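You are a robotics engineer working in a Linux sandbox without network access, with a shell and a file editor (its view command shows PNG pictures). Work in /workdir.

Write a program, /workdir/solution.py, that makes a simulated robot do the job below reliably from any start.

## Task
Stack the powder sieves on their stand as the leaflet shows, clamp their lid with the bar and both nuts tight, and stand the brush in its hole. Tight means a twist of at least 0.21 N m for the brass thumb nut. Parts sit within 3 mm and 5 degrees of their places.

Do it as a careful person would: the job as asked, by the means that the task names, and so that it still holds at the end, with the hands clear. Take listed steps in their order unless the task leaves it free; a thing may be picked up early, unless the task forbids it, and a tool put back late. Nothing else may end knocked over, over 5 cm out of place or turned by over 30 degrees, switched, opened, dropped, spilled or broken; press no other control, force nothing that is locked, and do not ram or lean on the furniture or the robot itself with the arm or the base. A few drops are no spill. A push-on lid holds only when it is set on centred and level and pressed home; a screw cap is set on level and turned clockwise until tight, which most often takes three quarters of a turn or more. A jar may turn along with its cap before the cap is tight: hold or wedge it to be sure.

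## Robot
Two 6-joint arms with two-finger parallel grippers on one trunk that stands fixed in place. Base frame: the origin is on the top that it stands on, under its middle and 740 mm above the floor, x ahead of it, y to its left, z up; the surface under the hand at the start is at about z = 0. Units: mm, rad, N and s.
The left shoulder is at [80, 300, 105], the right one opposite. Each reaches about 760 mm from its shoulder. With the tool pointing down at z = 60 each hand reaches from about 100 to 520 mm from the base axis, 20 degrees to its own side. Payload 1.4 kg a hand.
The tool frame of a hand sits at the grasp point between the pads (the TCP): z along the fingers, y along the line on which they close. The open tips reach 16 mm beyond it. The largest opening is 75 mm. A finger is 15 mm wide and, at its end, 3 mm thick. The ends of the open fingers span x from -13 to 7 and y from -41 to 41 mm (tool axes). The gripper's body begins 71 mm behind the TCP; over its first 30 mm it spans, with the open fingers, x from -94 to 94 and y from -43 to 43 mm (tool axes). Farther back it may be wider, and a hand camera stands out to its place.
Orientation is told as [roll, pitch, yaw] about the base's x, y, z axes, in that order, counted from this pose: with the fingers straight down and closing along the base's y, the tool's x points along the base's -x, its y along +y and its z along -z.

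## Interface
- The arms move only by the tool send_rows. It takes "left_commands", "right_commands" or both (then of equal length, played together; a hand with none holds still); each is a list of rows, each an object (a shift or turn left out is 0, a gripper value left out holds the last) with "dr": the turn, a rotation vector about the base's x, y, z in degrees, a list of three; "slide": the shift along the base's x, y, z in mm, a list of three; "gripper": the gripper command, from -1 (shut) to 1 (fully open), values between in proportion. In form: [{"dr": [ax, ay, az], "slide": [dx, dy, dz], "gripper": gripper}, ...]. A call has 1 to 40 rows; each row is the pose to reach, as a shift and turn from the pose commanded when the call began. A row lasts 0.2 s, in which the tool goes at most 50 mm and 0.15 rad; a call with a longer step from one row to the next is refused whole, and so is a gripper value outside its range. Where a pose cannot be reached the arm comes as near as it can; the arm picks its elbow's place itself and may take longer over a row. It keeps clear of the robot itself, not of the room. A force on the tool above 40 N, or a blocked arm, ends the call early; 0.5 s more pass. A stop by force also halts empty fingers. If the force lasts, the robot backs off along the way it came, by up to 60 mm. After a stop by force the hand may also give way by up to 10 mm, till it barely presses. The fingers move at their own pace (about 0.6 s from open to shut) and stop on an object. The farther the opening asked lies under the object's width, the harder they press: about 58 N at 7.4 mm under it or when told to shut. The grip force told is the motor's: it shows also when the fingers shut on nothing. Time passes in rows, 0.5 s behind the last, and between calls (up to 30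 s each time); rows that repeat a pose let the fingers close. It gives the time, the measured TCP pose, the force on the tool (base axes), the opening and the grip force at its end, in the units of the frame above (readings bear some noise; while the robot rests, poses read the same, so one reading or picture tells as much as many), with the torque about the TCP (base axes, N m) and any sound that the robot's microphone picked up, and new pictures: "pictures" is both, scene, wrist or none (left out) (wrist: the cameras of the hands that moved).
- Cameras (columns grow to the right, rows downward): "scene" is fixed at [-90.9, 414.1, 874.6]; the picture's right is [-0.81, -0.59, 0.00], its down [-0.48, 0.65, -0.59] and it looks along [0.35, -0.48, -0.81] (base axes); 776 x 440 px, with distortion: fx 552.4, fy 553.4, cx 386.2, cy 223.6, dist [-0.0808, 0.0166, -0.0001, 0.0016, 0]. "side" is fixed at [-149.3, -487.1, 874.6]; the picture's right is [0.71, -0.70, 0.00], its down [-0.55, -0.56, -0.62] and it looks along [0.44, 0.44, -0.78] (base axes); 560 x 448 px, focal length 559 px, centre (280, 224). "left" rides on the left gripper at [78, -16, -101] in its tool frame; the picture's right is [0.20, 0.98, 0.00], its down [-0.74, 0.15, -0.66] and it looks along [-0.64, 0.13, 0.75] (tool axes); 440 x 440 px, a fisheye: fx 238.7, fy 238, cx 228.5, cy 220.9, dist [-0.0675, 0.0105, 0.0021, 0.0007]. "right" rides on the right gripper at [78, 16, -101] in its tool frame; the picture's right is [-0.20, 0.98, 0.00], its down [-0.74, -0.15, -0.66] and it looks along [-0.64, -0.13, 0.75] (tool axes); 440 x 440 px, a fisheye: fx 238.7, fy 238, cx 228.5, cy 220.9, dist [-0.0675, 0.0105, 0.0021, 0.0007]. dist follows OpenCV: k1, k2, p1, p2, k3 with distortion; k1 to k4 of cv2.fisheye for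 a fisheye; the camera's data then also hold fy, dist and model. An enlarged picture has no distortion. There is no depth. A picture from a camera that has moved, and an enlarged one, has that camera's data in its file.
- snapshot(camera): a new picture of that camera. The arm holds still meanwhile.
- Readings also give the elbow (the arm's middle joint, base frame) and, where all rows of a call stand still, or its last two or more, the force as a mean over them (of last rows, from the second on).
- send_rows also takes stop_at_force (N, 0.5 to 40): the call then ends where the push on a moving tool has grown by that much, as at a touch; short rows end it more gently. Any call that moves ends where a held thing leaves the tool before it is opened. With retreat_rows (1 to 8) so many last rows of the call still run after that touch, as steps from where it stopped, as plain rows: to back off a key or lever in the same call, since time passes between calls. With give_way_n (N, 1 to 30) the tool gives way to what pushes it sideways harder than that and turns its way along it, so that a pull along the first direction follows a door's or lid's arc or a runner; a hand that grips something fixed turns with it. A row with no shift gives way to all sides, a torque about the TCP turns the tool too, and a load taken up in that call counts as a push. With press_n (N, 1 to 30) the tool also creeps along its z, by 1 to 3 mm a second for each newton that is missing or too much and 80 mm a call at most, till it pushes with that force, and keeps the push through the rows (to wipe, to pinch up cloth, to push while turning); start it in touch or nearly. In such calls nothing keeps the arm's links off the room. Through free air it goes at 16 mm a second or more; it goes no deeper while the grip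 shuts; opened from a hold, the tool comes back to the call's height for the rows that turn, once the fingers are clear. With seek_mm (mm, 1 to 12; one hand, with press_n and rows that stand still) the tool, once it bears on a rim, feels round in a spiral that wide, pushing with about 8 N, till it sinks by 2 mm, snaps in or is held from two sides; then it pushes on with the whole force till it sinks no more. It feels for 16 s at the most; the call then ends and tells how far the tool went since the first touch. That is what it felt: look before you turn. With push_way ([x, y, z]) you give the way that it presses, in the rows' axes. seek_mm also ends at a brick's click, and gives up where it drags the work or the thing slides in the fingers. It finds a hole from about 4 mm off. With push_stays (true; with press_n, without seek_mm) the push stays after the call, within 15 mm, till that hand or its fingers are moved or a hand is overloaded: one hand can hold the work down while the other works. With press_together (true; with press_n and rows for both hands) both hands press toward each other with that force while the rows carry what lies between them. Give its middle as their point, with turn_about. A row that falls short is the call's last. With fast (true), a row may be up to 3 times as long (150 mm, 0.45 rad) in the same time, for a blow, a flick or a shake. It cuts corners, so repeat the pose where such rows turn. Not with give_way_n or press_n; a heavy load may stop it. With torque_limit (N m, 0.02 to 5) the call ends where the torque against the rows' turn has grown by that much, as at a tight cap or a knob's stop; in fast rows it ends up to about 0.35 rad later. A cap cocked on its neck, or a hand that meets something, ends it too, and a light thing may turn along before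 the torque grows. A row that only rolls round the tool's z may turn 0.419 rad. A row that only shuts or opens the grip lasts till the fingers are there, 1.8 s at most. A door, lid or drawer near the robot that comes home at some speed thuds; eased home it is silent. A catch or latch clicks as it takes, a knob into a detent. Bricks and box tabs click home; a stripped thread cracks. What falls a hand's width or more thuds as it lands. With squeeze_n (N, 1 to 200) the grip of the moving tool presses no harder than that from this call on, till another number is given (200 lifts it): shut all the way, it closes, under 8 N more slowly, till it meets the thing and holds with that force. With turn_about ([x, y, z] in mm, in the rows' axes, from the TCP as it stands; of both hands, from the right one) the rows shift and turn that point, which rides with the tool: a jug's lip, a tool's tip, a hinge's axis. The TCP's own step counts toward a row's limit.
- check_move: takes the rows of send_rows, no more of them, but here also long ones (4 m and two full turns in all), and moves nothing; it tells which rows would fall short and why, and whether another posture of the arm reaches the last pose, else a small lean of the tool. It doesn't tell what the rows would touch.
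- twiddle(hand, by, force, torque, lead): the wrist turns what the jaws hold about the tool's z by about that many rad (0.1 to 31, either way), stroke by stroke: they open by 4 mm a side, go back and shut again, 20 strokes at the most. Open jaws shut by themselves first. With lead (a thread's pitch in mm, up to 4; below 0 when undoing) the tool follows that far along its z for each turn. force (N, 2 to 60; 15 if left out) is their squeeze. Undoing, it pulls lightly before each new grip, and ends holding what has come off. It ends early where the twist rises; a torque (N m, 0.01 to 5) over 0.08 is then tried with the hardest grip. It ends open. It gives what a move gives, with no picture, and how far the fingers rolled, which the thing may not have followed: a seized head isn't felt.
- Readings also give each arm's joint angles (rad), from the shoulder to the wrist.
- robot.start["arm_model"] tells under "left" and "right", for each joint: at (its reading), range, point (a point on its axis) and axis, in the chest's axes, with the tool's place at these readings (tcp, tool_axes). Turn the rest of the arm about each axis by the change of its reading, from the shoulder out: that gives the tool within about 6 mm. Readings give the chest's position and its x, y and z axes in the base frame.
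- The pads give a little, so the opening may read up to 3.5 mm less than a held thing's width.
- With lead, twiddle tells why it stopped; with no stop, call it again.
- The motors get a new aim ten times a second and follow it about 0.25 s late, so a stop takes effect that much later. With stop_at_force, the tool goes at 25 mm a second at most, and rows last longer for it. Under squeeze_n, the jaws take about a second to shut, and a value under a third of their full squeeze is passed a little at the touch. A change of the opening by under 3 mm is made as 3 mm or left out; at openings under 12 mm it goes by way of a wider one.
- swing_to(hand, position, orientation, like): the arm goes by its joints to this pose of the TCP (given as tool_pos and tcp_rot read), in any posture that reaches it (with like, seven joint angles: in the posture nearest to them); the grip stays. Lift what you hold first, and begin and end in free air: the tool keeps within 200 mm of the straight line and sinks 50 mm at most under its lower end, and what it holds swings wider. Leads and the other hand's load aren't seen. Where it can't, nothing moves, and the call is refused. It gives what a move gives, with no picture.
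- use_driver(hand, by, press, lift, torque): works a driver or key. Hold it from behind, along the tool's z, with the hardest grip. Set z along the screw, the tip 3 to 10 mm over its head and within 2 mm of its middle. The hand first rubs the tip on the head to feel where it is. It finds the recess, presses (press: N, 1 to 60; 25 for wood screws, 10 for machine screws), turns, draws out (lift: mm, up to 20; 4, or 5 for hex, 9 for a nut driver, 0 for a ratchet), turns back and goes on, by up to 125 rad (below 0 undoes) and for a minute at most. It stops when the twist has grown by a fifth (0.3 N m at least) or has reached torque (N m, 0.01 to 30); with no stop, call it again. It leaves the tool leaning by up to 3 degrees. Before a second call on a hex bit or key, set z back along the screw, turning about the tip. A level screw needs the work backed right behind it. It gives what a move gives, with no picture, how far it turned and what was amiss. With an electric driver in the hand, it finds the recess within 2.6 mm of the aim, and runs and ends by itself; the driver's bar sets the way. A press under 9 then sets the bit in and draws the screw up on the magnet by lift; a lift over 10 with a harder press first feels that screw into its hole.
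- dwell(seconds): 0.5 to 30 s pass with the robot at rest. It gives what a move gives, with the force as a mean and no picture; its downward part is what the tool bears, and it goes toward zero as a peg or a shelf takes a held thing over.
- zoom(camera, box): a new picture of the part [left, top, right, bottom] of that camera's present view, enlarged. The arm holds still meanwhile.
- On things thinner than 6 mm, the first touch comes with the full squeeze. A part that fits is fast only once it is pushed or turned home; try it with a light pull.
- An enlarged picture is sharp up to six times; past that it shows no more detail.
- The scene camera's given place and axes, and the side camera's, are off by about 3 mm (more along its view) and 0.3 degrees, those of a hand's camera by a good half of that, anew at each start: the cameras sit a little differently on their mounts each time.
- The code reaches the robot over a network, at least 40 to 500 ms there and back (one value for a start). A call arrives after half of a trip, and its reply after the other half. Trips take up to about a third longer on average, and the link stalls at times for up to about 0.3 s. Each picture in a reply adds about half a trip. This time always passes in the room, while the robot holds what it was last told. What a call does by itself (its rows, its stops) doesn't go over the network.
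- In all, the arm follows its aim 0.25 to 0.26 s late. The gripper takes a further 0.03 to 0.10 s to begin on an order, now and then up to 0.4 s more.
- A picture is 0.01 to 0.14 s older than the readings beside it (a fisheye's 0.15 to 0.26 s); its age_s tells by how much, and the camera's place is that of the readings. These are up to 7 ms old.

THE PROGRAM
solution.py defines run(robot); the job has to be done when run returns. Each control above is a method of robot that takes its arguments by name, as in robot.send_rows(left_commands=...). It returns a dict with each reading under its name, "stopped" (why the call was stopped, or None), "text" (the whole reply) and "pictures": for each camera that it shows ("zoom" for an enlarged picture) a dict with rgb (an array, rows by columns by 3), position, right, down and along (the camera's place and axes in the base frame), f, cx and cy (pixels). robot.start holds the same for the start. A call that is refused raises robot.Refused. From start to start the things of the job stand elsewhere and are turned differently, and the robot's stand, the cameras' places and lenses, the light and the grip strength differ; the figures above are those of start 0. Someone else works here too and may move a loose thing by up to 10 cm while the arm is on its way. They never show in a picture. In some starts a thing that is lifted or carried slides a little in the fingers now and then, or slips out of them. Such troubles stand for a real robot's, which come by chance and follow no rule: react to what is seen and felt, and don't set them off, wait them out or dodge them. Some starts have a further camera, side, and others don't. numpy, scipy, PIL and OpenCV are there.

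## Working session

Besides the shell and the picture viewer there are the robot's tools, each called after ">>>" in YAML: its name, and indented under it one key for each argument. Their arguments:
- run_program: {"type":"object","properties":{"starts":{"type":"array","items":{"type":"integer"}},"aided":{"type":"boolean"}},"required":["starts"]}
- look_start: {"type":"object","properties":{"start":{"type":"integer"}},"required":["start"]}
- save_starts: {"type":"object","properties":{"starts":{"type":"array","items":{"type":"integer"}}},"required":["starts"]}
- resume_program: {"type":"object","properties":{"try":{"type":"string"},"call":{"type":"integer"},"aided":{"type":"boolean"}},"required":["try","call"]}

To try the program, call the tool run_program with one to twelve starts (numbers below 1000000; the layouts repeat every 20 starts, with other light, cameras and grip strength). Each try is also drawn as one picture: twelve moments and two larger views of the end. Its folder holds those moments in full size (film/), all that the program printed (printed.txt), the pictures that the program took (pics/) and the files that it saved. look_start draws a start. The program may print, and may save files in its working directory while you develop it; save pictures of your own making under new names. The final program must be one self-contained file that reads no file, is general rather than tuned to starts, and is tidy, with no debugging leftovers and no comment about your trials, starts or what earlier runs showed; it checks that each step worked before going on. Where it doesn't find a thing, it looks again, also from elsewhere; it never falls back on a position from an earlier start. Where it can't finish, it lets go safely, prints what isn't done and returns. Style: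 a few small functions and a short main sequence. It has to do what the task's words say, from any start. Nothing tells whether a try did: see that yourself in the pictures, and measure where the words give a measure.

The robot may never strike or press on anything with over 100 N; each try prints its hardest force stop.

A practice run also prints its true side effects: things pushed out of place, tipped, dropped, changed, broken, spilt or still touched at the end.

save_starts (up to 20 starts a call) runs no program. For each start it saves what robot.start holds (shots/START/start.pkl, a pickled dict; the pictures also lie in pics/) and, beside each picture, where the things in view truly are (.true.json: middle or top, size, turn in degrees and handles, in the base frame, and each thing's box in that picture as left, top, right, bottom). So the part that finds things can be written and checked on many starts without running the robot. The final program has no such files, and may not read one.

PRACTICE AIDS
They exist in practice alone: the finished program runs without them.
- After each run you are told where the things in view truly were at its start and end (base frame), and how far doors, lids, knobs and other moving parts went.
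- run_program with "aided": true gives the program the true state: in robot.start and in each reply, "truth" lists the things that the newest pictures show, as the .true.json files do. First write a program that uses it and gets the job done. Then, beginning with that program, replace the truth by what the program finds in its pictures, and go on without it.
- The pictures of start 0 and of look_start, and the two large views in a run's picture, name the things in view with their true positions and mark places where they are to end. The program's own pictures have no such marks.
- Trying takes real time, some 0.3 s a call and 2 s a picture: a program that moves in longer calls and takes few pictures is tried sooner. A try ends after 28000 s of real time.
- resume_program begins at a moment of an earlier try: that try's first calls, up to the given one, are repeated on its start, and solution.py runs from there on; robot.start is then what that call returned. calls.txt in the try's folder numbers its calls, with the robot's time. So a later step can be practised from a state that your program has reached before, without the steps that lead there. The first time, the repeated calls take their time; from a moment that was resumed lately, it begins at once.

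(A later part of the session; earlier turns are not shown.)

>>> run_program:
  starts: [100,101,102,103,104,105,106,107,108,109,110,111]

```text
start 100: the program ran to its end; ended at 2013 s after 1420 calls; force stops 0; side effects: none; picture: runs/038_start100/film.png
truly, at the start (base frame, mm): steel sieve pan middle [130.0, -150.0, 22.0], turned -162.0 degrees; white powder sieve middle [229.0, 100.0, 25.0], turned 172.0 degrees; blue powder sieve middle [278.0, -379.0, 25.0], turned 90.0 degrees; yellow powder sieve middle [287.0, 192.0, 25.0], turned -170.0 degrees; green powder sieve middle [339.0, -176.0, 25.0], turned -152.0 degrees; red powder sieve middle [100.0, 101.0, 13.0], turned -30.0 degrees; black powder sieve middle [374.0, -82.0, 25.0], turned -14.0 degrees; sieve lid middle [194.0, -250.0, 25.0], turned -158.0 degrees; clamp bar middle [370.0, 120.0, 28.0], turned -90.0 degrees; sieve brush middle [370.0, -358.0, 61.0], turned -90.0 degrees; brass thumb nut middle [311.0, 68.0, 20.0], turned -143.0 degrees; brass thumb nut middle [439.0, -150.0, 20.0], turned -116.0 degrees; cream work board middle [300.0, -90.0, 17.0], turned -90.0 degrees; sieve stand middle [230.0, -90.0, 117.0], turned -90.0 degrees; leaflet middle [575.0, -21.0, 133.0], turned -91.0 degrees; folded grey t-shirt middle [347.0, 683.0, 31.0], turned 1.0 degrees
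truly, at the end (base frame, mm): steel sieve pan middle [227.0, -72.0, 47.0], turned -34.0 degrees; white powder sieve middle [227.0, -72.0, 67.0], turned 18.0 degrees; blue powder sieve middle [227.0, -71.0, 87.0], turned 13.0 degrees; yellow powder sieve middle [228.0, -71.0, 107.0], turned 169.0 degrees; green powder sieve middle [228.0, -70.0, 127.0], turned 126.0 degrees; red powder sieve middle [227.0, -71.0, 147.0], turned 158.0 degrees; black powder sieve middle [227.0, -71.0, 167.0], turned -3.0 degrees; sieve lid middle [228.0, -72.0, 187.0], turned 153.0 degrees; clamp bar middle [227.0, -73.0, 204.0], turned -95.0 degrees; sieve brush middle [198.0, -159.0, 67.0], turned -143.0 degrees; brass thumb nut middle [231.0, -17.0, 216.0], turned 116.0 degrees; brass thumb nut middle [222.0, -127.0, 216.0], turned -93.0 degrees; sieve stand middle [226.0, -87.0, 117.0], turned -94.0 degrees; cream work board middle [300.0, -90.0, 17.0], turned -90.0 degrees; folded grey t-shirt middle [347.0, 683.0, 31.0], turned 1.0 degrees; divider middle [265.0, -700.0, 34.0], turned 0.0 degrees
black: it does not go home
brush: the arm fell short
brush: the arm fell short

start 101: the program ran to its end; ended at 1703 s after 1295 calls; force stops 0; side effects: none; picture: runs/038_start101/film.png
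truly, at the start (base frame, mm): steel sieve pan middle [164.0, -121.0, 16.0], turned -26.0 degrees; white powder sieve middle [243.0, 194.0, 25.0], turned -38.0 degrees; blue powder sieve middle [340.0, -350.0, 25.0], turned -90.0 degrees; yellow powder sieve middle [325.0, 144.0, 25.0], turned -177.0 degrees; green powder sieve middle [355.0, -247.0, 25.0], turned 95.0 degrees; red powder sieve middle [151.0, 83.0, 13.0], turned 30.0 degrees; black powder sieve middle [388.0, -40.0, 25.0], turned 0.0 degrees; sieve lid middle [155.0, -215.0, 13.0], turned -130.0 degrees; clamp bar middle [420.0, 120.0, 28.0], turned -90.0 degrees; sieve brush middle [420.0, -358.0, 61.0], turned -90.0 degrees; brass thumb nut middle [412.0, -140.0, 20.0], turned -149.0 degrees; brass thumb nut middle [420.0, -295.0, 20.0], turned -90.0 degrees; cream work board middle [350.0, -90.0, 17.0], turned -90.0 degrees; sieve stand middle [280.0, -90.0, 117.0], turned -90.0 degrees; leaflet middle [622.0, -90.0, 133.0], turned -90.0 degrees; folded grey t-shirt middle [397.0, 683.0, 31.0], turned 1.0 degrees
truly, at the end (base frame, mm): steel sieve pan middle [278.0, -73.0, 47.0], turned -28.0 degrees; white powder sieve middle [278.0, -73.0, 67.0], turned 4.0 degrees; blue powder sieve middle [279.0, -73.0, 87.0], turned 179.0 degrees; yellow powder sieve middle [279.0, -73.0, 107.0], turned -120.0 degrees; green powder sieve middle [279.0, -74.0, 127.0], turned 109.0 degrees; red powder sieve middle [279.0, -73.0, 147.0], turned 43.0 degrees; black powder sieve middle [279.0, -72.0, 167.0], turned -25.0 degrees; sieve lid middle [279.0, -72.0, 187.0], turned -56.0 degrees; clamp bar middle [278.0, -73.0, 204.0], turned -92.0 degrees; sieve brush middle [254.0, -161.0, 67.0], turned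 -92.0 degrees; brass thumb nut middle [280.0, -18.0, 216.0], turned 161.0 degrees; brass thumb nut middle [276.0, -128.0, 216.0], turned 28.0 degrees; sieve stand middle [278.0, -88.0, 117.0], turned -92.0 degrees; cream work board middle [350.0, -90.0, 17.0], turned -90.0 degrees; folded grey t-shirt middle [397.0, 683.0, 31.0], turned 1.0 degrees; divider middle [315.0, -700.0, 34.0], turned 0.0 degrees
black: a part is not where it was expected

start 102: the program ran to its end; ended at 1802 s after 1321 calls; force stops 0; side effects: none; picture: runs/038_start102/film.png
truly, at the start (base frame, mm): steel sieve pan middle [208.0, -171.0, 25.0], turned 29.0 degrees; white powder sieve middle [155.0, 148.0, 13.0], turned 101.0 degrees; blue powder sieve middle [335.0, -288.0, 25.0], turned -66.0 degrees; yellow powder sieve middle [361.0, 337.0, 21.0], turned -82.0 degrees; green powder sieve middle [340.0, -160.0, 25.0], turned -90.0 degrees; red powder sieve middle [230.0, 269.0, 25.0], turned 81.0 degrees; black powder sieve middle [441.0, 20.0, 25.0], turned 86.0 degrees; sieve lid middle [181.0, -320.0, 20.0], turned -70.0 degrees; clamp bar middle [420.0, 220.0, 28.0], turned -90.0 degrees; sieve brush middle [420.0, -258.0, 61.0], turned -90.0 degrees; brass thumb nut middle [402.0, -124.0, 20.0], turned 89.0 degrees; brass thumb nut middle [493.0, -53.0, 20.0], turned -63.0 degrees; cream work board middle [350.0, 10.0, 17.0], turned -90.0 degrees; sieve stand middle [280.0, 10.0, 117.0], turned -90.0 degrees; divider middle [315.0, -600.0, 34.0], turned 0.0 degrees; slotted block middle [315.0, -600.0, 10.0], turned 0.0 degrees
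truly, at the end (base frame, mm): steel sieve pan middle [278.0, 26.0, 47.0], turned 7.0 degrees; white powder sieve middle [278.0, 26.0, 67.0], turned 97.0 degrees; blue powder sieve middle [278.0, 27.0, 87.0], turned -85.0 degrees; yellow powder sieve middle [278.0, 27.0, 107.0], turned -132.0 degrees; green powder sieve middle [277.0, 27.0, 127.0], turned -79.0 degrees; red powder sieve middle [277.0, 27.0, 147.0], turned 45.0 degrees; black powder sieve middle [277.0, 27.0, 167.0], turned 84.0 degrees; sieve lid middle [277.0, 27.0, 187.0], turned 179.0 degrees; clamp bar middle [278.0, 26.0, 204.0], turned -93.0 degrees; sieve brush middle [251.0, -60.0, 67.0], turned -109.0 degrees; brass thumb nut middle [274.0, -28.0, 216.0], turned 100.0 degrees; brass thumb nut middle [280.0, 82.0, 216.0], turned -151.0 degrees; divider middle [315.0, -600.0, 34.0], turned 0.0 degrees; slotted block middle [315.0, -600.0, 10.0], turned 0.0 degrees; sieve stand middle [276.0, 12.0, 117.0], turned -93.0 degrees
tightening the nuts: the arm fell short

start 103: the program ran to its end; ended at 2199 s after 1583 calls; force stops 0; side effects: none; picture: runs/038_start103/film.png
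truly, at the start (base frame, mm): steel sieve pan middle [156.0, -41.0, 13.0], turned 163.0 degrees; white powder sieve middle [295.0, 137.0, 25.0], turned -133.0 degrees; blue powder sieve middle [481.0, -315.0, 25.0], turned -155.0 degrees; yellow powder sieve middle [338.0, 268.0, 25.0], turned -168.0 degrees; green powder sieve middle [318.0, -195.0, 25.0], turned -109.0 degrees; red powder sieve middle [203.0, 267.0, 25.0], turned 48.0 degrees; black powder sieve middle [456.0, 43.0, 25.0], turned -159.0 degrees; sieve lid middle [158.0, -250.0, 13.0], turned -100.0 degrees; clamp bar middle [420.0, 170.0, 28.0], turned -90.0 degrees; sieve brush middle [420.0, -308.0, 61.0], turned -90.0 degrees; brass thumb nut middle [425.0, -77.0, 20.0], turned 149.0 degrees; brass thumb nut middle [452.0, -187.0, 20.0], turned 49.0 degrees; cream work board middle [350.0, -40.0, 17.0], turned -90.0 degrees; sieve stand middle [280.0, -40.0, 117.0], turned -90.0 degrees; leaflet middle [629.0, -40.0, 133.0], turned -89.0 degrees; divider middle [315.0, -650.0, 34.0], turned 0.0 degrees
truly, at the end (base frame, mm): steel sieve pan middle [280.0, -24.0, 47.0], turned 148.0 degrees; white powder sieve middle [280.0, -24.0, 67.0], turned -89.0 degrees; blue powder sieve middle [280.0, -25.0, 87.0], turned 129.0 degrees; yellow powder sieve middle [281.0, -24.0, 107.0], turned -62.0 degrees; green powder sieve middle [280.0, -24.0, 127.0], turned -169.0 degrees; red powder sieve middle [280.0, -24.0, 147.0], turned 18.0 degrees; black powder sieve middle [281.0, -24.0, 167.0], turned 155.0 degrees; sieve lid middle [281.0, -24.0, 187.0], turned -4.0 degrees; clamp bar middle [280.0, -25.0, 204.0], turned -91.0 degrees; sieve brush middle [257.0, -113.0, 67.0], turned -90.0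 degrees; brass thumb nut middle [280.0, 30.0, 216.0], turned 160.0 degrees; brass thumb nut middle [280.0, -80.0, 216.0], turned 12.0 degrees; divider middle [315.0, -650.0, 34.0], turned 0.0 degrees; slotted block middle [315.0, -650.0, 10.0], turned 0.0 degrees; sieve stand middle [280.0, -40.0, 117.0], turned -90.0 degrees; cream work board middle [350.0, -40.0, 17.0], turned -90.0 degrees
pan: not found: yellow
lid: a part is not where it was expected
lid: stopped in row 7 (left hand): the held thing left the tool; the commanded pose is now the measured one
lid: the arm fell short
lid: the arm fell short

start 104: the program ran to its end; ended at 1710 s after 1301 calls; force stops 0; side effects: none; picture: runs/038_start104/film.png
truly, at the start (base frame, mm): steel sieve pan middle [180.0, -223.0, 22.0], turned 68.0 degrees; white powder sieve middle [167.0, 292.0, 19.0], turned -178.0 degrees; blue powder sieve middle [333.0, -320.0, 20.0], turned 114.0 degrees; yellow powder sieve middle [346.0, 286.0, 25.0], turned 39.0 degrees; green powder sieve middle [353.0, -196.0, 25.0], turned -113.0 degrees; red powder sieve middle [160.0, -22.0, 13.0], turned 31.0 degrees; black powder sieve middle [340.0, 180.0, 25.0], turned -90.0 degrees; sieve lid middle [188.0, -317.0, 21.0], turned 161.0 degrees; clamp bar middle [420.0, 220.0, 28.0], turned -90.0 degrees; sieve brush middle [417.0, -260.0, 61.0], turned -95.0 degrees; brass thumb nut middle [466.0, 1.0, 20.0], turned -47.0 degrees; brass thumb nut middle [436.0, 111.0, 20.0], turned -154.0 degrees; cream work board middle [350.0, 10.0, 17.0], turned -90.0 degrees; sieve stand middle [280.0, 10.0, 117.0], turned -90.0 degrees; divider middle [315.0, -600.0, 34.0], turned 0.0 degrees; slotted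 block middle [315.0, -600.0, 10.0], turned 0.0 degrees
truly, at the end (base frame, mm): steel sieve pan middle [280.0, 26.0, 47.0], turned 32.0 degrees; white powder sieve middle [279.0, 25.0, 67.0], turned 146.0 degrees; blue powder sieve middle [280.0, 26.0, 87.0], turned 37.0 degrees; yellow powder sieve middle [280.0, 26.0, 107.0], turned 124.0 degrees; green powder sieve middle [280.0, 26.0, 127.0], turned 126.0 degrees; red powder sieve middle [280.0, 26.0, 147.0], turned 75.0 degrees; black powder sieve middle [279.0, 26.0, 167.0], turned 15.0 degrees; sieve lid middle [279.0, 26.0, 187.0], turned -35.0 degrees; clamp bar middle [279.0, 26.0, 204.0], turned -91.0 degrees; sieve brush middle [258.0, -61.0, 67.0], turned -96.0 degrees; brass thumb nut middle [280.0, -29.0, 216.0], turned -153.0 degrees; brass thumb nut middle [280.0, 81.0, 216.0], turned 176.0 degrees; divider middle [315.0, -600.0, 34.0], turned 0.0 degrees; slotted block middle [315.0, -600.0, 10.0], turned 0.0 degrees; sieve stand middle [280.0, 11.0, 117.0], turned -90.0 degrees

start 105: the program ran to its end; ended at 1823 s after 1278 calls; force stops 0; side effects: none; picture: runs/038_start105/film.png
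truly, at the start (base frame, mm): steel sieve pan middle [157.0, -216.0, 13.0], turned 166.0 degrees; white powder sieve middle [284.0, 269.0, 25.0], turned -169.0 degrees; blue powder sieve middle [362.0, -215.0, 25.0], turned 106.0 degrees; yellow powder sieve middle [328.0, 354.0, 25.0], turned -25.0 degrees; green powder sieve middle [340.0, -110.0, 25.0], turned -90.0 degrees; red powder sieve middle [162.0, 304.0, 13.0], turned -97.0 degrees; black powder sieve middle [449.0, 74.0, 25.0], turned -158.0 degrees; sieve lid middle [230.0, -111.0, 25.0], turned -29.0 degrees; clamp bar middle [420.0, 270.0, 28.0], turned -90.0 degrees; sieve brush middle [420.0, -208.0, 61.0], turned -90.0 degrees; brass thumb nut middle [392.0, -36.0, 20.0], turned 117.0 degrees; brass thumb nut middle [470.0, -60.0, 20.0], turned 153.0 degrees; cream work board middle [350.0, 60.0, 17.0], turned -90.0 degrees; sieve stand middle [280.0, 60.0, 117.0], turned -90.0 degrees; divider middle [315.0, -550.0, 34.0], turned 0.0 degrees; slotted block middle [315.0, -550.0, 10.0], turned 0.0 degrees
truly, at the end (base frame, mm): steel sieve pan middle [278.0, 77.0, 47.0], turned -75.0 degrees; white powder sieve middle [278.0, 77.0, 67.0], turned -112.0 degrees; blue powder sieve middle [278.0, 77.0, 87.0], turned 106.0 degrees; yellow powder sieve middle [278.0, 77.0, 107.0], turned 19.0 degrees; green powder sieve middle [279.0, 77.0, 127.0], turned -76.0 degrees; red powder sieve middle [279.0, 76.0, 147.0], turned 112.0 degrees; black powder sieve middle [279.0, 76.0, 167.0], turned 110.0 degrees; sieve lid middle [279.0, 76.0, 187.0], turned -15.0 degrees; clamp bar middle [278.0, 76.0, 204.0], turned -92.0 degrees; sieve brush middle [253.0, -10.0, 67.0], turned -107.0 degrees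; brass thumb nut middle [276.0, 22.0, 216.0], turned 57.0 degrees; brass thumb nut middle [279.0, 132.0, 216.0], turned 147.0 degrees; divider middle [315.0, -550.0, 34.0], turned 0.0 degrees; slotted block middle [315.0, -550.0, 10.0], turned 0.0 degrees; sieve stand middle [277.0, 62.0, 117.0], turned -92.0 degrees; cream work board middle [350.0, 60.0, 17.0], turned -90.0 degrees

start 106: the program ran to its end; ended at 1898 s after 1286 calls; force stops 0; side effects: none; picture: runs/038_start106/film.png
truly, at the start (base frame, mm): steel sieve pan middle [120.0, -136.0, 19.0], turned 88.0 degrees; white powder sieve middle [121.0, 108.0, 19.0], turned -101.0 degrees; blue powder sieve middle [377.0, -216.0, 21.0], turned -9.0 degrees; yellow powder sieve middle [299.0, 422.0, 25.0], turned -135.0 degrees; green powder sieve middle [412.0, 126.0, 25.0], turned 125.0 degrees; red powder sieve middle [160.0, 383.0, 25.0], turned 47.0 degrees; black powder sieve middle [284.0, 259.0, 25.0], turned -69.0 degrees; sieve lid middle [151.0, -33.0, 25.0], turned -20.0 degrees; clamp bar middle [370.0, 320.0, 28.0], turned -90.0 degrees; sieve brush middle [370.0, -158.0, 61.0], turned -90.0 degrees; brass thumb nut middle [342.0, 80.0, 20.0], turned 92.0 degrees; brass thumb nut middle [382.0, 13.0, 20.0], turned -172.0 degrees; cream work board middle [300.0, 110.0, 17.0], turned -90.0 degrees; leaflet middle [572.0, 110.0, 133.0], turned -90.0 degrees; divider middle [265.0, -500.0, 34.0], turned 0.0 degrees; sieve stand middle [230.0, 110.0, 117.0], turned -90.0 degrees
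truly, at the end (base frame, mm): steel sieve pan middle [230.0, 126.0, 47.0], turned -80.0 degrees; white powder sieve middle [230.0, 127.0, 67.0], turned -103.0 degrees; blue powder sieve middle [229.0, 127.0, 87.0], turned 81.0 degrees; yellow powder sieve middle [229.0, 126.0, 107.0], turned -62.0 degrees; green powder sieve middle [230.0, 126.0, 127.0], turned 63.0 degrees; red powder sieve middle [229.0, 126.0, 147.0], turned 61.0 degrees; black powder sieve middle [230.0, 126.0, 167.0], turned -72.0 degrees; sieve lid middle [230.0, 125.0, 187.0], turned -22.0 degrees; clamp bar middle [228.0, 125.0, 204.0], turned 89.0 degrees; sieve brush middle [205.0, 39.0, 67.0], turned -121.0 degrees; brass thumb nut middle [230.0, 181.0, 215.0], turned 4.0 degrees; brass thumb nut middle [228.0, 71.0, 216.0], turned -167.0 degrees; divider middle [265.0, -500.0, 34.0], turned 0.0 degrees; slotted block middle [265.0, -500.0, 10.0], turned 0.0 degrees; sieve stand middle [229.0, 111.0, 117.0], turned -91.0 degrees; cream work board middle [300.0, 110.0, 17.0], turned -90.0 degrees

start 107: the program ran to its end; ended at 2334 s after 1375 calls; force stops 0; side effects: none; picture: runs/038_start107/film.png
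truly, at the start (base frame, mm): steel sieve pan middle [294.0, -338.0, 25.0], turned 0.0 degrees; white powder sieve middle [154.0, 149.0, 13.0], turned -31.0 degrees; blue powder sieve middle [440.0, -421.0, 20.0], turned 112.0 degrees; yellow powder sieve middle [336.0, 210.0, 25.0], turned 139.0 degrees; green powder sieve middle [340.0, -260.0, 25.0], turned -90.0 degrees; red powder sieve middle [244.0, 109.0, 25.0], turned 15.0 degrees; black powder sieve middle [426.0, -7.0, 25.0], turned -33.0 degrees; sieve lid middle [163.0, -299.0, 16.0], turned -50.0 degrees; clamp bar middle [420.0, 120.0, 28.0], turned -90.0 degrees; sieve brush middle [420.0, -358.0, 61.0], turned -90.0 degrees; brass thumb nut middle [468.0, -119.0, 20.0], turned -83.0 degrees; brass thumb nut middle [362.0, -178.0, 20.0], turned -109.0 degrees; cream work board middle [350.0, -90.0, 17.0], turned -90.0 degrees; sieve stand middle [280.0, -90.0, 117.0], turned -90.0 degrees; leaflet middle [634.0, -93.0, 133.0], turned -90.0 degrees; folded grey t-shirt middle [397.0, 683.0, 31.0], turned 1.0 degrees
truly, at the end (base frame, mm): steel sieve pan middle [279.0, -75.0, 47.0], turned -60.0 degrees; white powder sieve middle [280.0, -75.0, 67.0], turned 59.0 degrees; blue powder sieve middle [280.0, -75.0, 87.0], turned 141.0 degrees; yellow powder sieve middle [280.0, -76.0, 107.0], turned 61.0 degrees; green powder sieve middle [280.0, -76.0, 127.0], turned -150.0 degrees; red powder sieve middle [280.0, -76.0, 147.0], turned -62.0 degrees; black powder sieve middle [280.0, -76.0, 167.0], turned -20.0 degrees; sieve lid middle [280.0, -76.0, 187.0], turned -140.0 degrees; clamp bar middle [280.0, -76.0, 204.0], turned -91.0 degrees; sieve brush middle [256.0, -162.0, 67.0], turned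 -105.0 degrees; brass thumb nut middle [280.0, -20.0, 216.0], turned -80.0 degrees; brass thumb nut middle [279.0, -130.0, 216.0], turned 131.0 degrees; sieve stand middle [279.0, -90.0, 117.0], turned -91.0 degrees; cream work board middle [350.0, -90.0, 17.0], turned -90.0 degrees; divider middle [315.0, -700.0, 34.0], turned 0.0 degrees; folded grey t-shirt middle [397.0, 683.0, 31.0], turned 1.0 degrees

start 108: the program ran to its end; ended at 1841 s after 1312 calls; force stops 0; side effects: none; picture: runs/038_start108/film.png
truly, at the start (base frame, mm): steel sieve pan middle [302.0, -86.0, 25.0], turned 70.0 degrees; white powder sieve middle [207.0, 384.0, 22.0], turned 158.0 degrees; blue powder sieve middle [341.0, -226.0, 25.0], turned -42.0 degrees; yellow powder sieve middle [317.0, 390.0, 20.0], turned -93.0 degrees; green powder sieve middle [453.0, 54.0, 25.0], turned 28.0 degrees; red powder sieve middle [166.0, 280.0, 19.0], turned -71.0 degrees; black powder sieve middle [340.0, 230.0, 25.0], turned -90.0 degrees; sieve lid middle [207.0, -208.0, 25.0], turned -15.0 degrees; clamp bar middle [420.0, 270.0, 28.0], turned -90.0 degrees; sieve brush middle [420.0, -208.0, 61.0], turned -90.0 degrees; brass thumb nut middle [428.0, 121.0, 20.0], turned 94.0 degrees; brass thumb nut middle [385.0, 15.0, 20.0], turned 98.0 degrees; cream work board middle [350.0, 60.0, 17.0], turned -90.0 degrees; sieve stand middle [280.0, 60.0, 117.0], turned -90.0 degrees; divider middle [315.0, -550.0, 34.0], turned 0.0 degrees; slotted block middle [315.0, -550.0, 10.0], turned 0.0 degrees
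truly, at the end (base frame, mm): steel sieve pan middle [279.0, 76.0, 47.0], turned 69.0 degrees; white powder sieve middle [279.0, 76.0, 67.0], turned 32.0 degrees; blue powder sieve middle [280.0, 76.0, 87.0], turned 16.0 degrees; yellow powder sieve middle [280.0, 77.0, 107.0], turned -122.0 degrees; green powder sieve middle [280.0, 77.0, 127.0], turned 100.0 degrees; red powder sieve middle [279.0, 78.0, 147.0], turned 31.0 degrees; black powder sieve middle [279.0, 78.0, 167.0], turned -78.0 degrees; sieve lid middle [279.0, 79.0, 187.0], turned 27.0 degrees; clamp bar middle [279.0, 75.0, 205.0], turned 89.0 degrees; sieve brush middle [255.0, -12.0, 67.0], turned -121.0 degrees; brass thumb nut middle [280.0, 131.0, 217.0], turned 40.0 degrees; brass thumb nut middle [278.0, 21.0, 217.0], turned -19.0 degrees; divider middle [315.0, -550.0, 34.0], turned 0.0 degrees; slotted block middle [315.0, -550.0, 10.0], turned 0.0 degrees; sieve stand middle [279.0, 61.0, 117.0], turned -91.0 degrees; cream work board middle [350.0, 60.0, 17.0], turned -90.0 degrees

start 109: the program ran to its end; ended at 1849 s after 1336 calls; force stops 0; side effects: none; picture: runs/038_start109/film.png
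truly, at the start (base frame, mm): steel sieve pan middle [207.0, -146.0, 25.0], turned -7.0 degrees; white powder sieve middle [162.0, -25.0, 13.0], turned 172.0 degrees; blue powder sieve middle [495.0, -298.0, 25.0], turned 24.0 degrees; yellow powder sieve middle [330.0, 311.0, 25.0], turned -4.0 degrees; green powder sieve middle [345.0, -179.0, 25.0], turned 8.0 degrees; red powder sieve middle [196.0, 336.0, 21.0], turned 31.0 degrees; black powder sieve middle [437.0, 76.0, 25.0], turned 139.0 degrees; sieve lid middle [159.0, -256.0, 13.0], turned 154.0 degrees; clamp bar middle [420.0, 220.0, 28.0], turned -90.0 degrees; sieve brush middle [420.0, -258.0, 61.0], turned -90.0 degrees; brass thumb nut middle [399.0, -81.0, 20.0], turned -77.0 degrees; brass thumb nut middle [361.0, -12.0, 20.0], turned -127.0 degrees; cream work board middle [350.0, 10.0, 17.0], turned -90.0 degrees; sieve stand middle [280.0, 10.0, 117.0], turned -90.0 degrees; divider middle [315.0, -600.0, 34.0], turned 0.0 degrees; slotted block middle [315.0, -600.0, 10.0], turned 0.0 degrees
truly, at the end (base frame, mm): steel sieve pan middle [280.0, 25.0, 47.0], turned -84.0 degrees; white powder sieve middle [280.0, 26.0, 67.0], turned 173.0 degrees; blue powder sieve middle [280.0, 25.0, 87.0], turned 98.0 degrees; yellow powder sieve middle [281.0, 26.0, 107.0], turned 59.0 degrees; green powder sieve middle [281.0, 26.0, 127.0], turned -23.0 degrees; red powder sieve middle [281.0, 26.0, 147.0], turned -101.0 degrees; black powder sieve middle [281.0, 26.0, 167.0], turned 123.0 degrees; sieve lid middle [282.0, 26.0, 187.0], turned -72.0 degrees; clamp bar middle [280.0, 25.0, 204.0], turned -91.0 degrees; sieve brush middle [256.0, -62.0, 67.0], turned -106.0 degrees; brass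 thumb nut middle [279.0, -29.0, 216.0], turned -107.0 degrees; brass thumb nut middle [281.0, 81.0, 216.0], turned 161.0 degrees; divider middle [315.0, -600.0, 34.0], turned 0.0 degrees; slotted block middle [315.0, -600.0, 10.0], turned 0.0 degrees; sieve stand middle [280.0, 11.0, 117.0], turned -91.0 degrees

start 110: the program ran to its end; ended at 2033 s after 1378 calls; force stops 0; side effects: none; picture: runs/038_start110/film.png
truly, at the start (base frame, mm): steel sieve pan middle [175.0, -140.0, 20.0], turned 175.0 degrees; white powder sieve middle [283.0, 191.0, 25.0], turned -117.0 degrees; blue powder sieve middle [335.0, -313.0, 22.0], turned -126.0 degrees; yellow powder sieve middle [343.0, 341.0, 20.0], turned -49.0 degrees; green powder sieve middle [412.0, -31.0, 25.0], turned 69.0 degrees; red powder sieve middle [163.0, 96.0, 16.0], turned 141.0 degrees; black powder sieve middle [383.0, 59.0, 25.0], turned 115.0 degrees; sieve lid middle [273.0, -174.0, 25.0], turned -103.0 degrees; clamp bar middle [420.0, 220.0, 28.0], turned -90.0 degrees; sieve brush middle [420.0, -258.0, 61.0], turned -90.0 degrees; brass thumb nut middle [492.0, -167.0, 20.0], turned 158.0 degrees; brass thumb nut middle [374.0, -156.0, 20.0], turned 123.0 degrees; cream work board middle [350.0, 10.0, 17.0], turned -90.0 degrees; sieve stand middle [280.0, 10.0, 117.0], turned -90.0 degrees; divider middle [315.0, -600.0, 34.0], turned 0.0 degrees; slotted block middle [315.0, -600.0, 10.0], turned 0.0 degrees
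truly, at the end (base frame, mm): steel sieve pan middle [280.0, 26.0, 47.0], turned 116.0 degrees; white powder sieve middle [280.0, 25.0, 67.0], turned -151.0 degrees; blue powder sieve middle [280.0, 25.0, 87.0], turned -79.0 degrees; yellow powder sieve middle [280.0, 26.0, 107.0], turned 25.0 degrees; green powder sieve middle [280.0, 26.0, 127.0], turned 174.0 degrees; red powder sieve middle [280.0, 26.0, 147.0], turned -70.0 degrees; black powder sieve middle [280.0, 27.0, 167.0], turned 86.0 degrees; sieve lid middle [280.0, 27.0, 187.0], turned -117.0 degrees; clamp bar middle [280.0, 25.0, 204.0], turned -90.0 degrees; sieve brush middle [258.0, -64.0, 67.0], turned -106.0 degrees; brass thumb nut middle [280.0, 80.0, 216.0], turned 101.0 degrees; brass thumb nut middle [280.0, -30.0, 216.0], turned 116.0 degrees; divider middle [315.0, -600.0, 34.0], turned 0.0 degrees; slotted block middle [315.0, -600.0, 10.0], turned 0.0 degrees; sieve stand middle [280.0, 10.0, 117.0], turned -90.0 degrees
pan: a part is not where it was expected

start 111: the program ran to its end; ended at 1948 s after 1423 calls; force stops 0; side effects: none; picture: runs/038_start111/film.png
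truly, at the start (base frame, mm): steel sieve pan middle [170.0, -67.0, 19.0], turned 50.0 degrees; white powder sieve middle [165.0, 59.0, 16.0], turned -148.0 degrees; blue powder sieve middle [495.0, -417.0, 21.0], turned 124.0 degrees; yellow powder sieve middle [316.0, 214.0, 25.0], turned 159.0 degrees; green powder sieve middle [375.0, -302.0, 25.0], turned 96.0 degrees; red powder sieve middle [210.0, 191.0, 25.0], turned -18.0 degrees; black powder sieve middle [361.0, 59.0, 25.0], turned -16.0 degrees; sieve lid middle [163.0, -284.0, 16.0], turned 91.0 degrees; clamp bar middle [420.0, 120.0, 28.0], turned -90.0 degrees; sieve brush middle [420.0, -358.0, 61.0], turned -90.0 degrees; brass thumb nut middle [471.0, -12.0, 20.0], turned -26.0 degrees; brass thumb nut middle [423.0, -175.0, 20.0], turned -134.0 degrees; cream work board middle [350.0, -90.0, 17.0], turned -90.0 degrees; sieve stand middle [280.0, -90.0, 117.0], turned -90.0 degrees; leaflet middle [630.0, -78.0, 133.0], turned -90.0 degrees; folded grey t-shirt middle [397.0, 683.0, 31.0], turned 1.0 degrees
truly, at the end (base frame, mm): steel sieve pan middle [274.0, -74.0, 47.0], turned -165.0 degrees; white powder sieve middle [274.0, -73.0, 67.0], turned 24.0 degrees; blue powder sieve middle [274.0, -73.0, 87.0], turned 147.0 degrees; yellow powder sieve middle [274.0, -73.0, 107.0], turned -88.0 degrees; green powder sieve middle [274.0, -73.0, 127.0], turned 47.0 degrees; red powder sieve middle [274.0, -73.0, 147.0], turned -23.0 degrees; black powder sieve middle [274.0, -73.0, 167.0], turned 8.0 degrees; sieve lid middle [273.0, -73.0, 187.0], turned -50.0 degrees; clamp bar middle [273.0, -73.0, 204.0], turned -96.0 degrees; sieve brush middle [244.0, -158.0, 67.0], turned -110.0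 degrees; brass thumb nut middle [279.0, -18.0, 216.0], turned -65.0 degrees; brass thumb nut middle [269.0, -128.0, 216.0], turned -62.0 degrees; sieve stand middle [272.0, -88.0, 117.0], turned -95.0 degrees; divider middle [315.0, -700.0, 34.0], turned 0.0 degrees; cream work board middle [350.0, -90.0, 17.0], turned -90.0 degrees; folded grey t-shirt middle [397.0, 683.0, 31.0], turned 1.0 degrees
```

```bash
cd /workdir; ls; cmp solution.py bak/solution_038.py && echo same; ls runs | tail -15; wc -l src/*.py
```

```text
__pycache__
acc.py
ana.py
bak
build.sh
common.py
dev_common.py
dev_exp.py
dev_exp_lidbar.py
dev_first.py
dev_job.py
dev_place.py
dev_survey.py
dev_util.py
dev_x.py
devlib.py
dims.py
e1.py
e2.py
e3.py
e4.py
e5.py
e6.py
ed.py
exp.py
kin.py
last.sh
log.txt
mont.py
pics
runs
shots
sl.py
solution.py
src
src_old
start0
t1.py
t10.py
t11.py
t12.py
t13.py
t14.py
t15.py
t16.py
t17.py
t18.py
t19.py
t2.py
t20.py
t21.py
t22.py
t23.py
t24.py
t25.py
t26.py
t27.py
t28.py
t29.py
t3.py
t30.py
t31.py
t32.py
t33.py
t34.py
t35.npy
t35.py
t36.py
t37.py
t4.py
t40.py
t41.py
t41_brush.pkl
t41_sieve,lid,nut.pkl
t42.py
t43.py
t44.py
t45.py
t5.py
t6.py
t7.py
t8.py
t9.py
t_bar.py
truthlib.py
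v
vis.py
same
037_start56
037_start58
037_start59
038_start100
038_start101
038_start102
038_start103
038_start104
038_start105
038_start106
038_start107
038_start108
038_start109
038_start110
038_start111
  269 src/1_geometry.py
  165 src/2_vision.py
  249 src/3_arm.py
  103 src/4_room.py
  219 src/5_finding.py
  256 src/6_handling.py
  143 src/7_job.py
 1404 total
```

```bash
cd /workdir; ls runs/038_start108; ls runs/038_start108/film; ls runs/038_start108/pics | wc -l; cat runs/038_start108/printed.txt | tail -20
```

```text
calls.txt
film
film.png
pics
printed.txt
solution.py
00_0s.png
01_47s.png
02_103s.png
03_180s.png
04_282s.png
05_436s.png
06_639s.png
07_789s.png
08_974s.png
09_1278s.png
10_1575s.png
11_1841s.png
598
```

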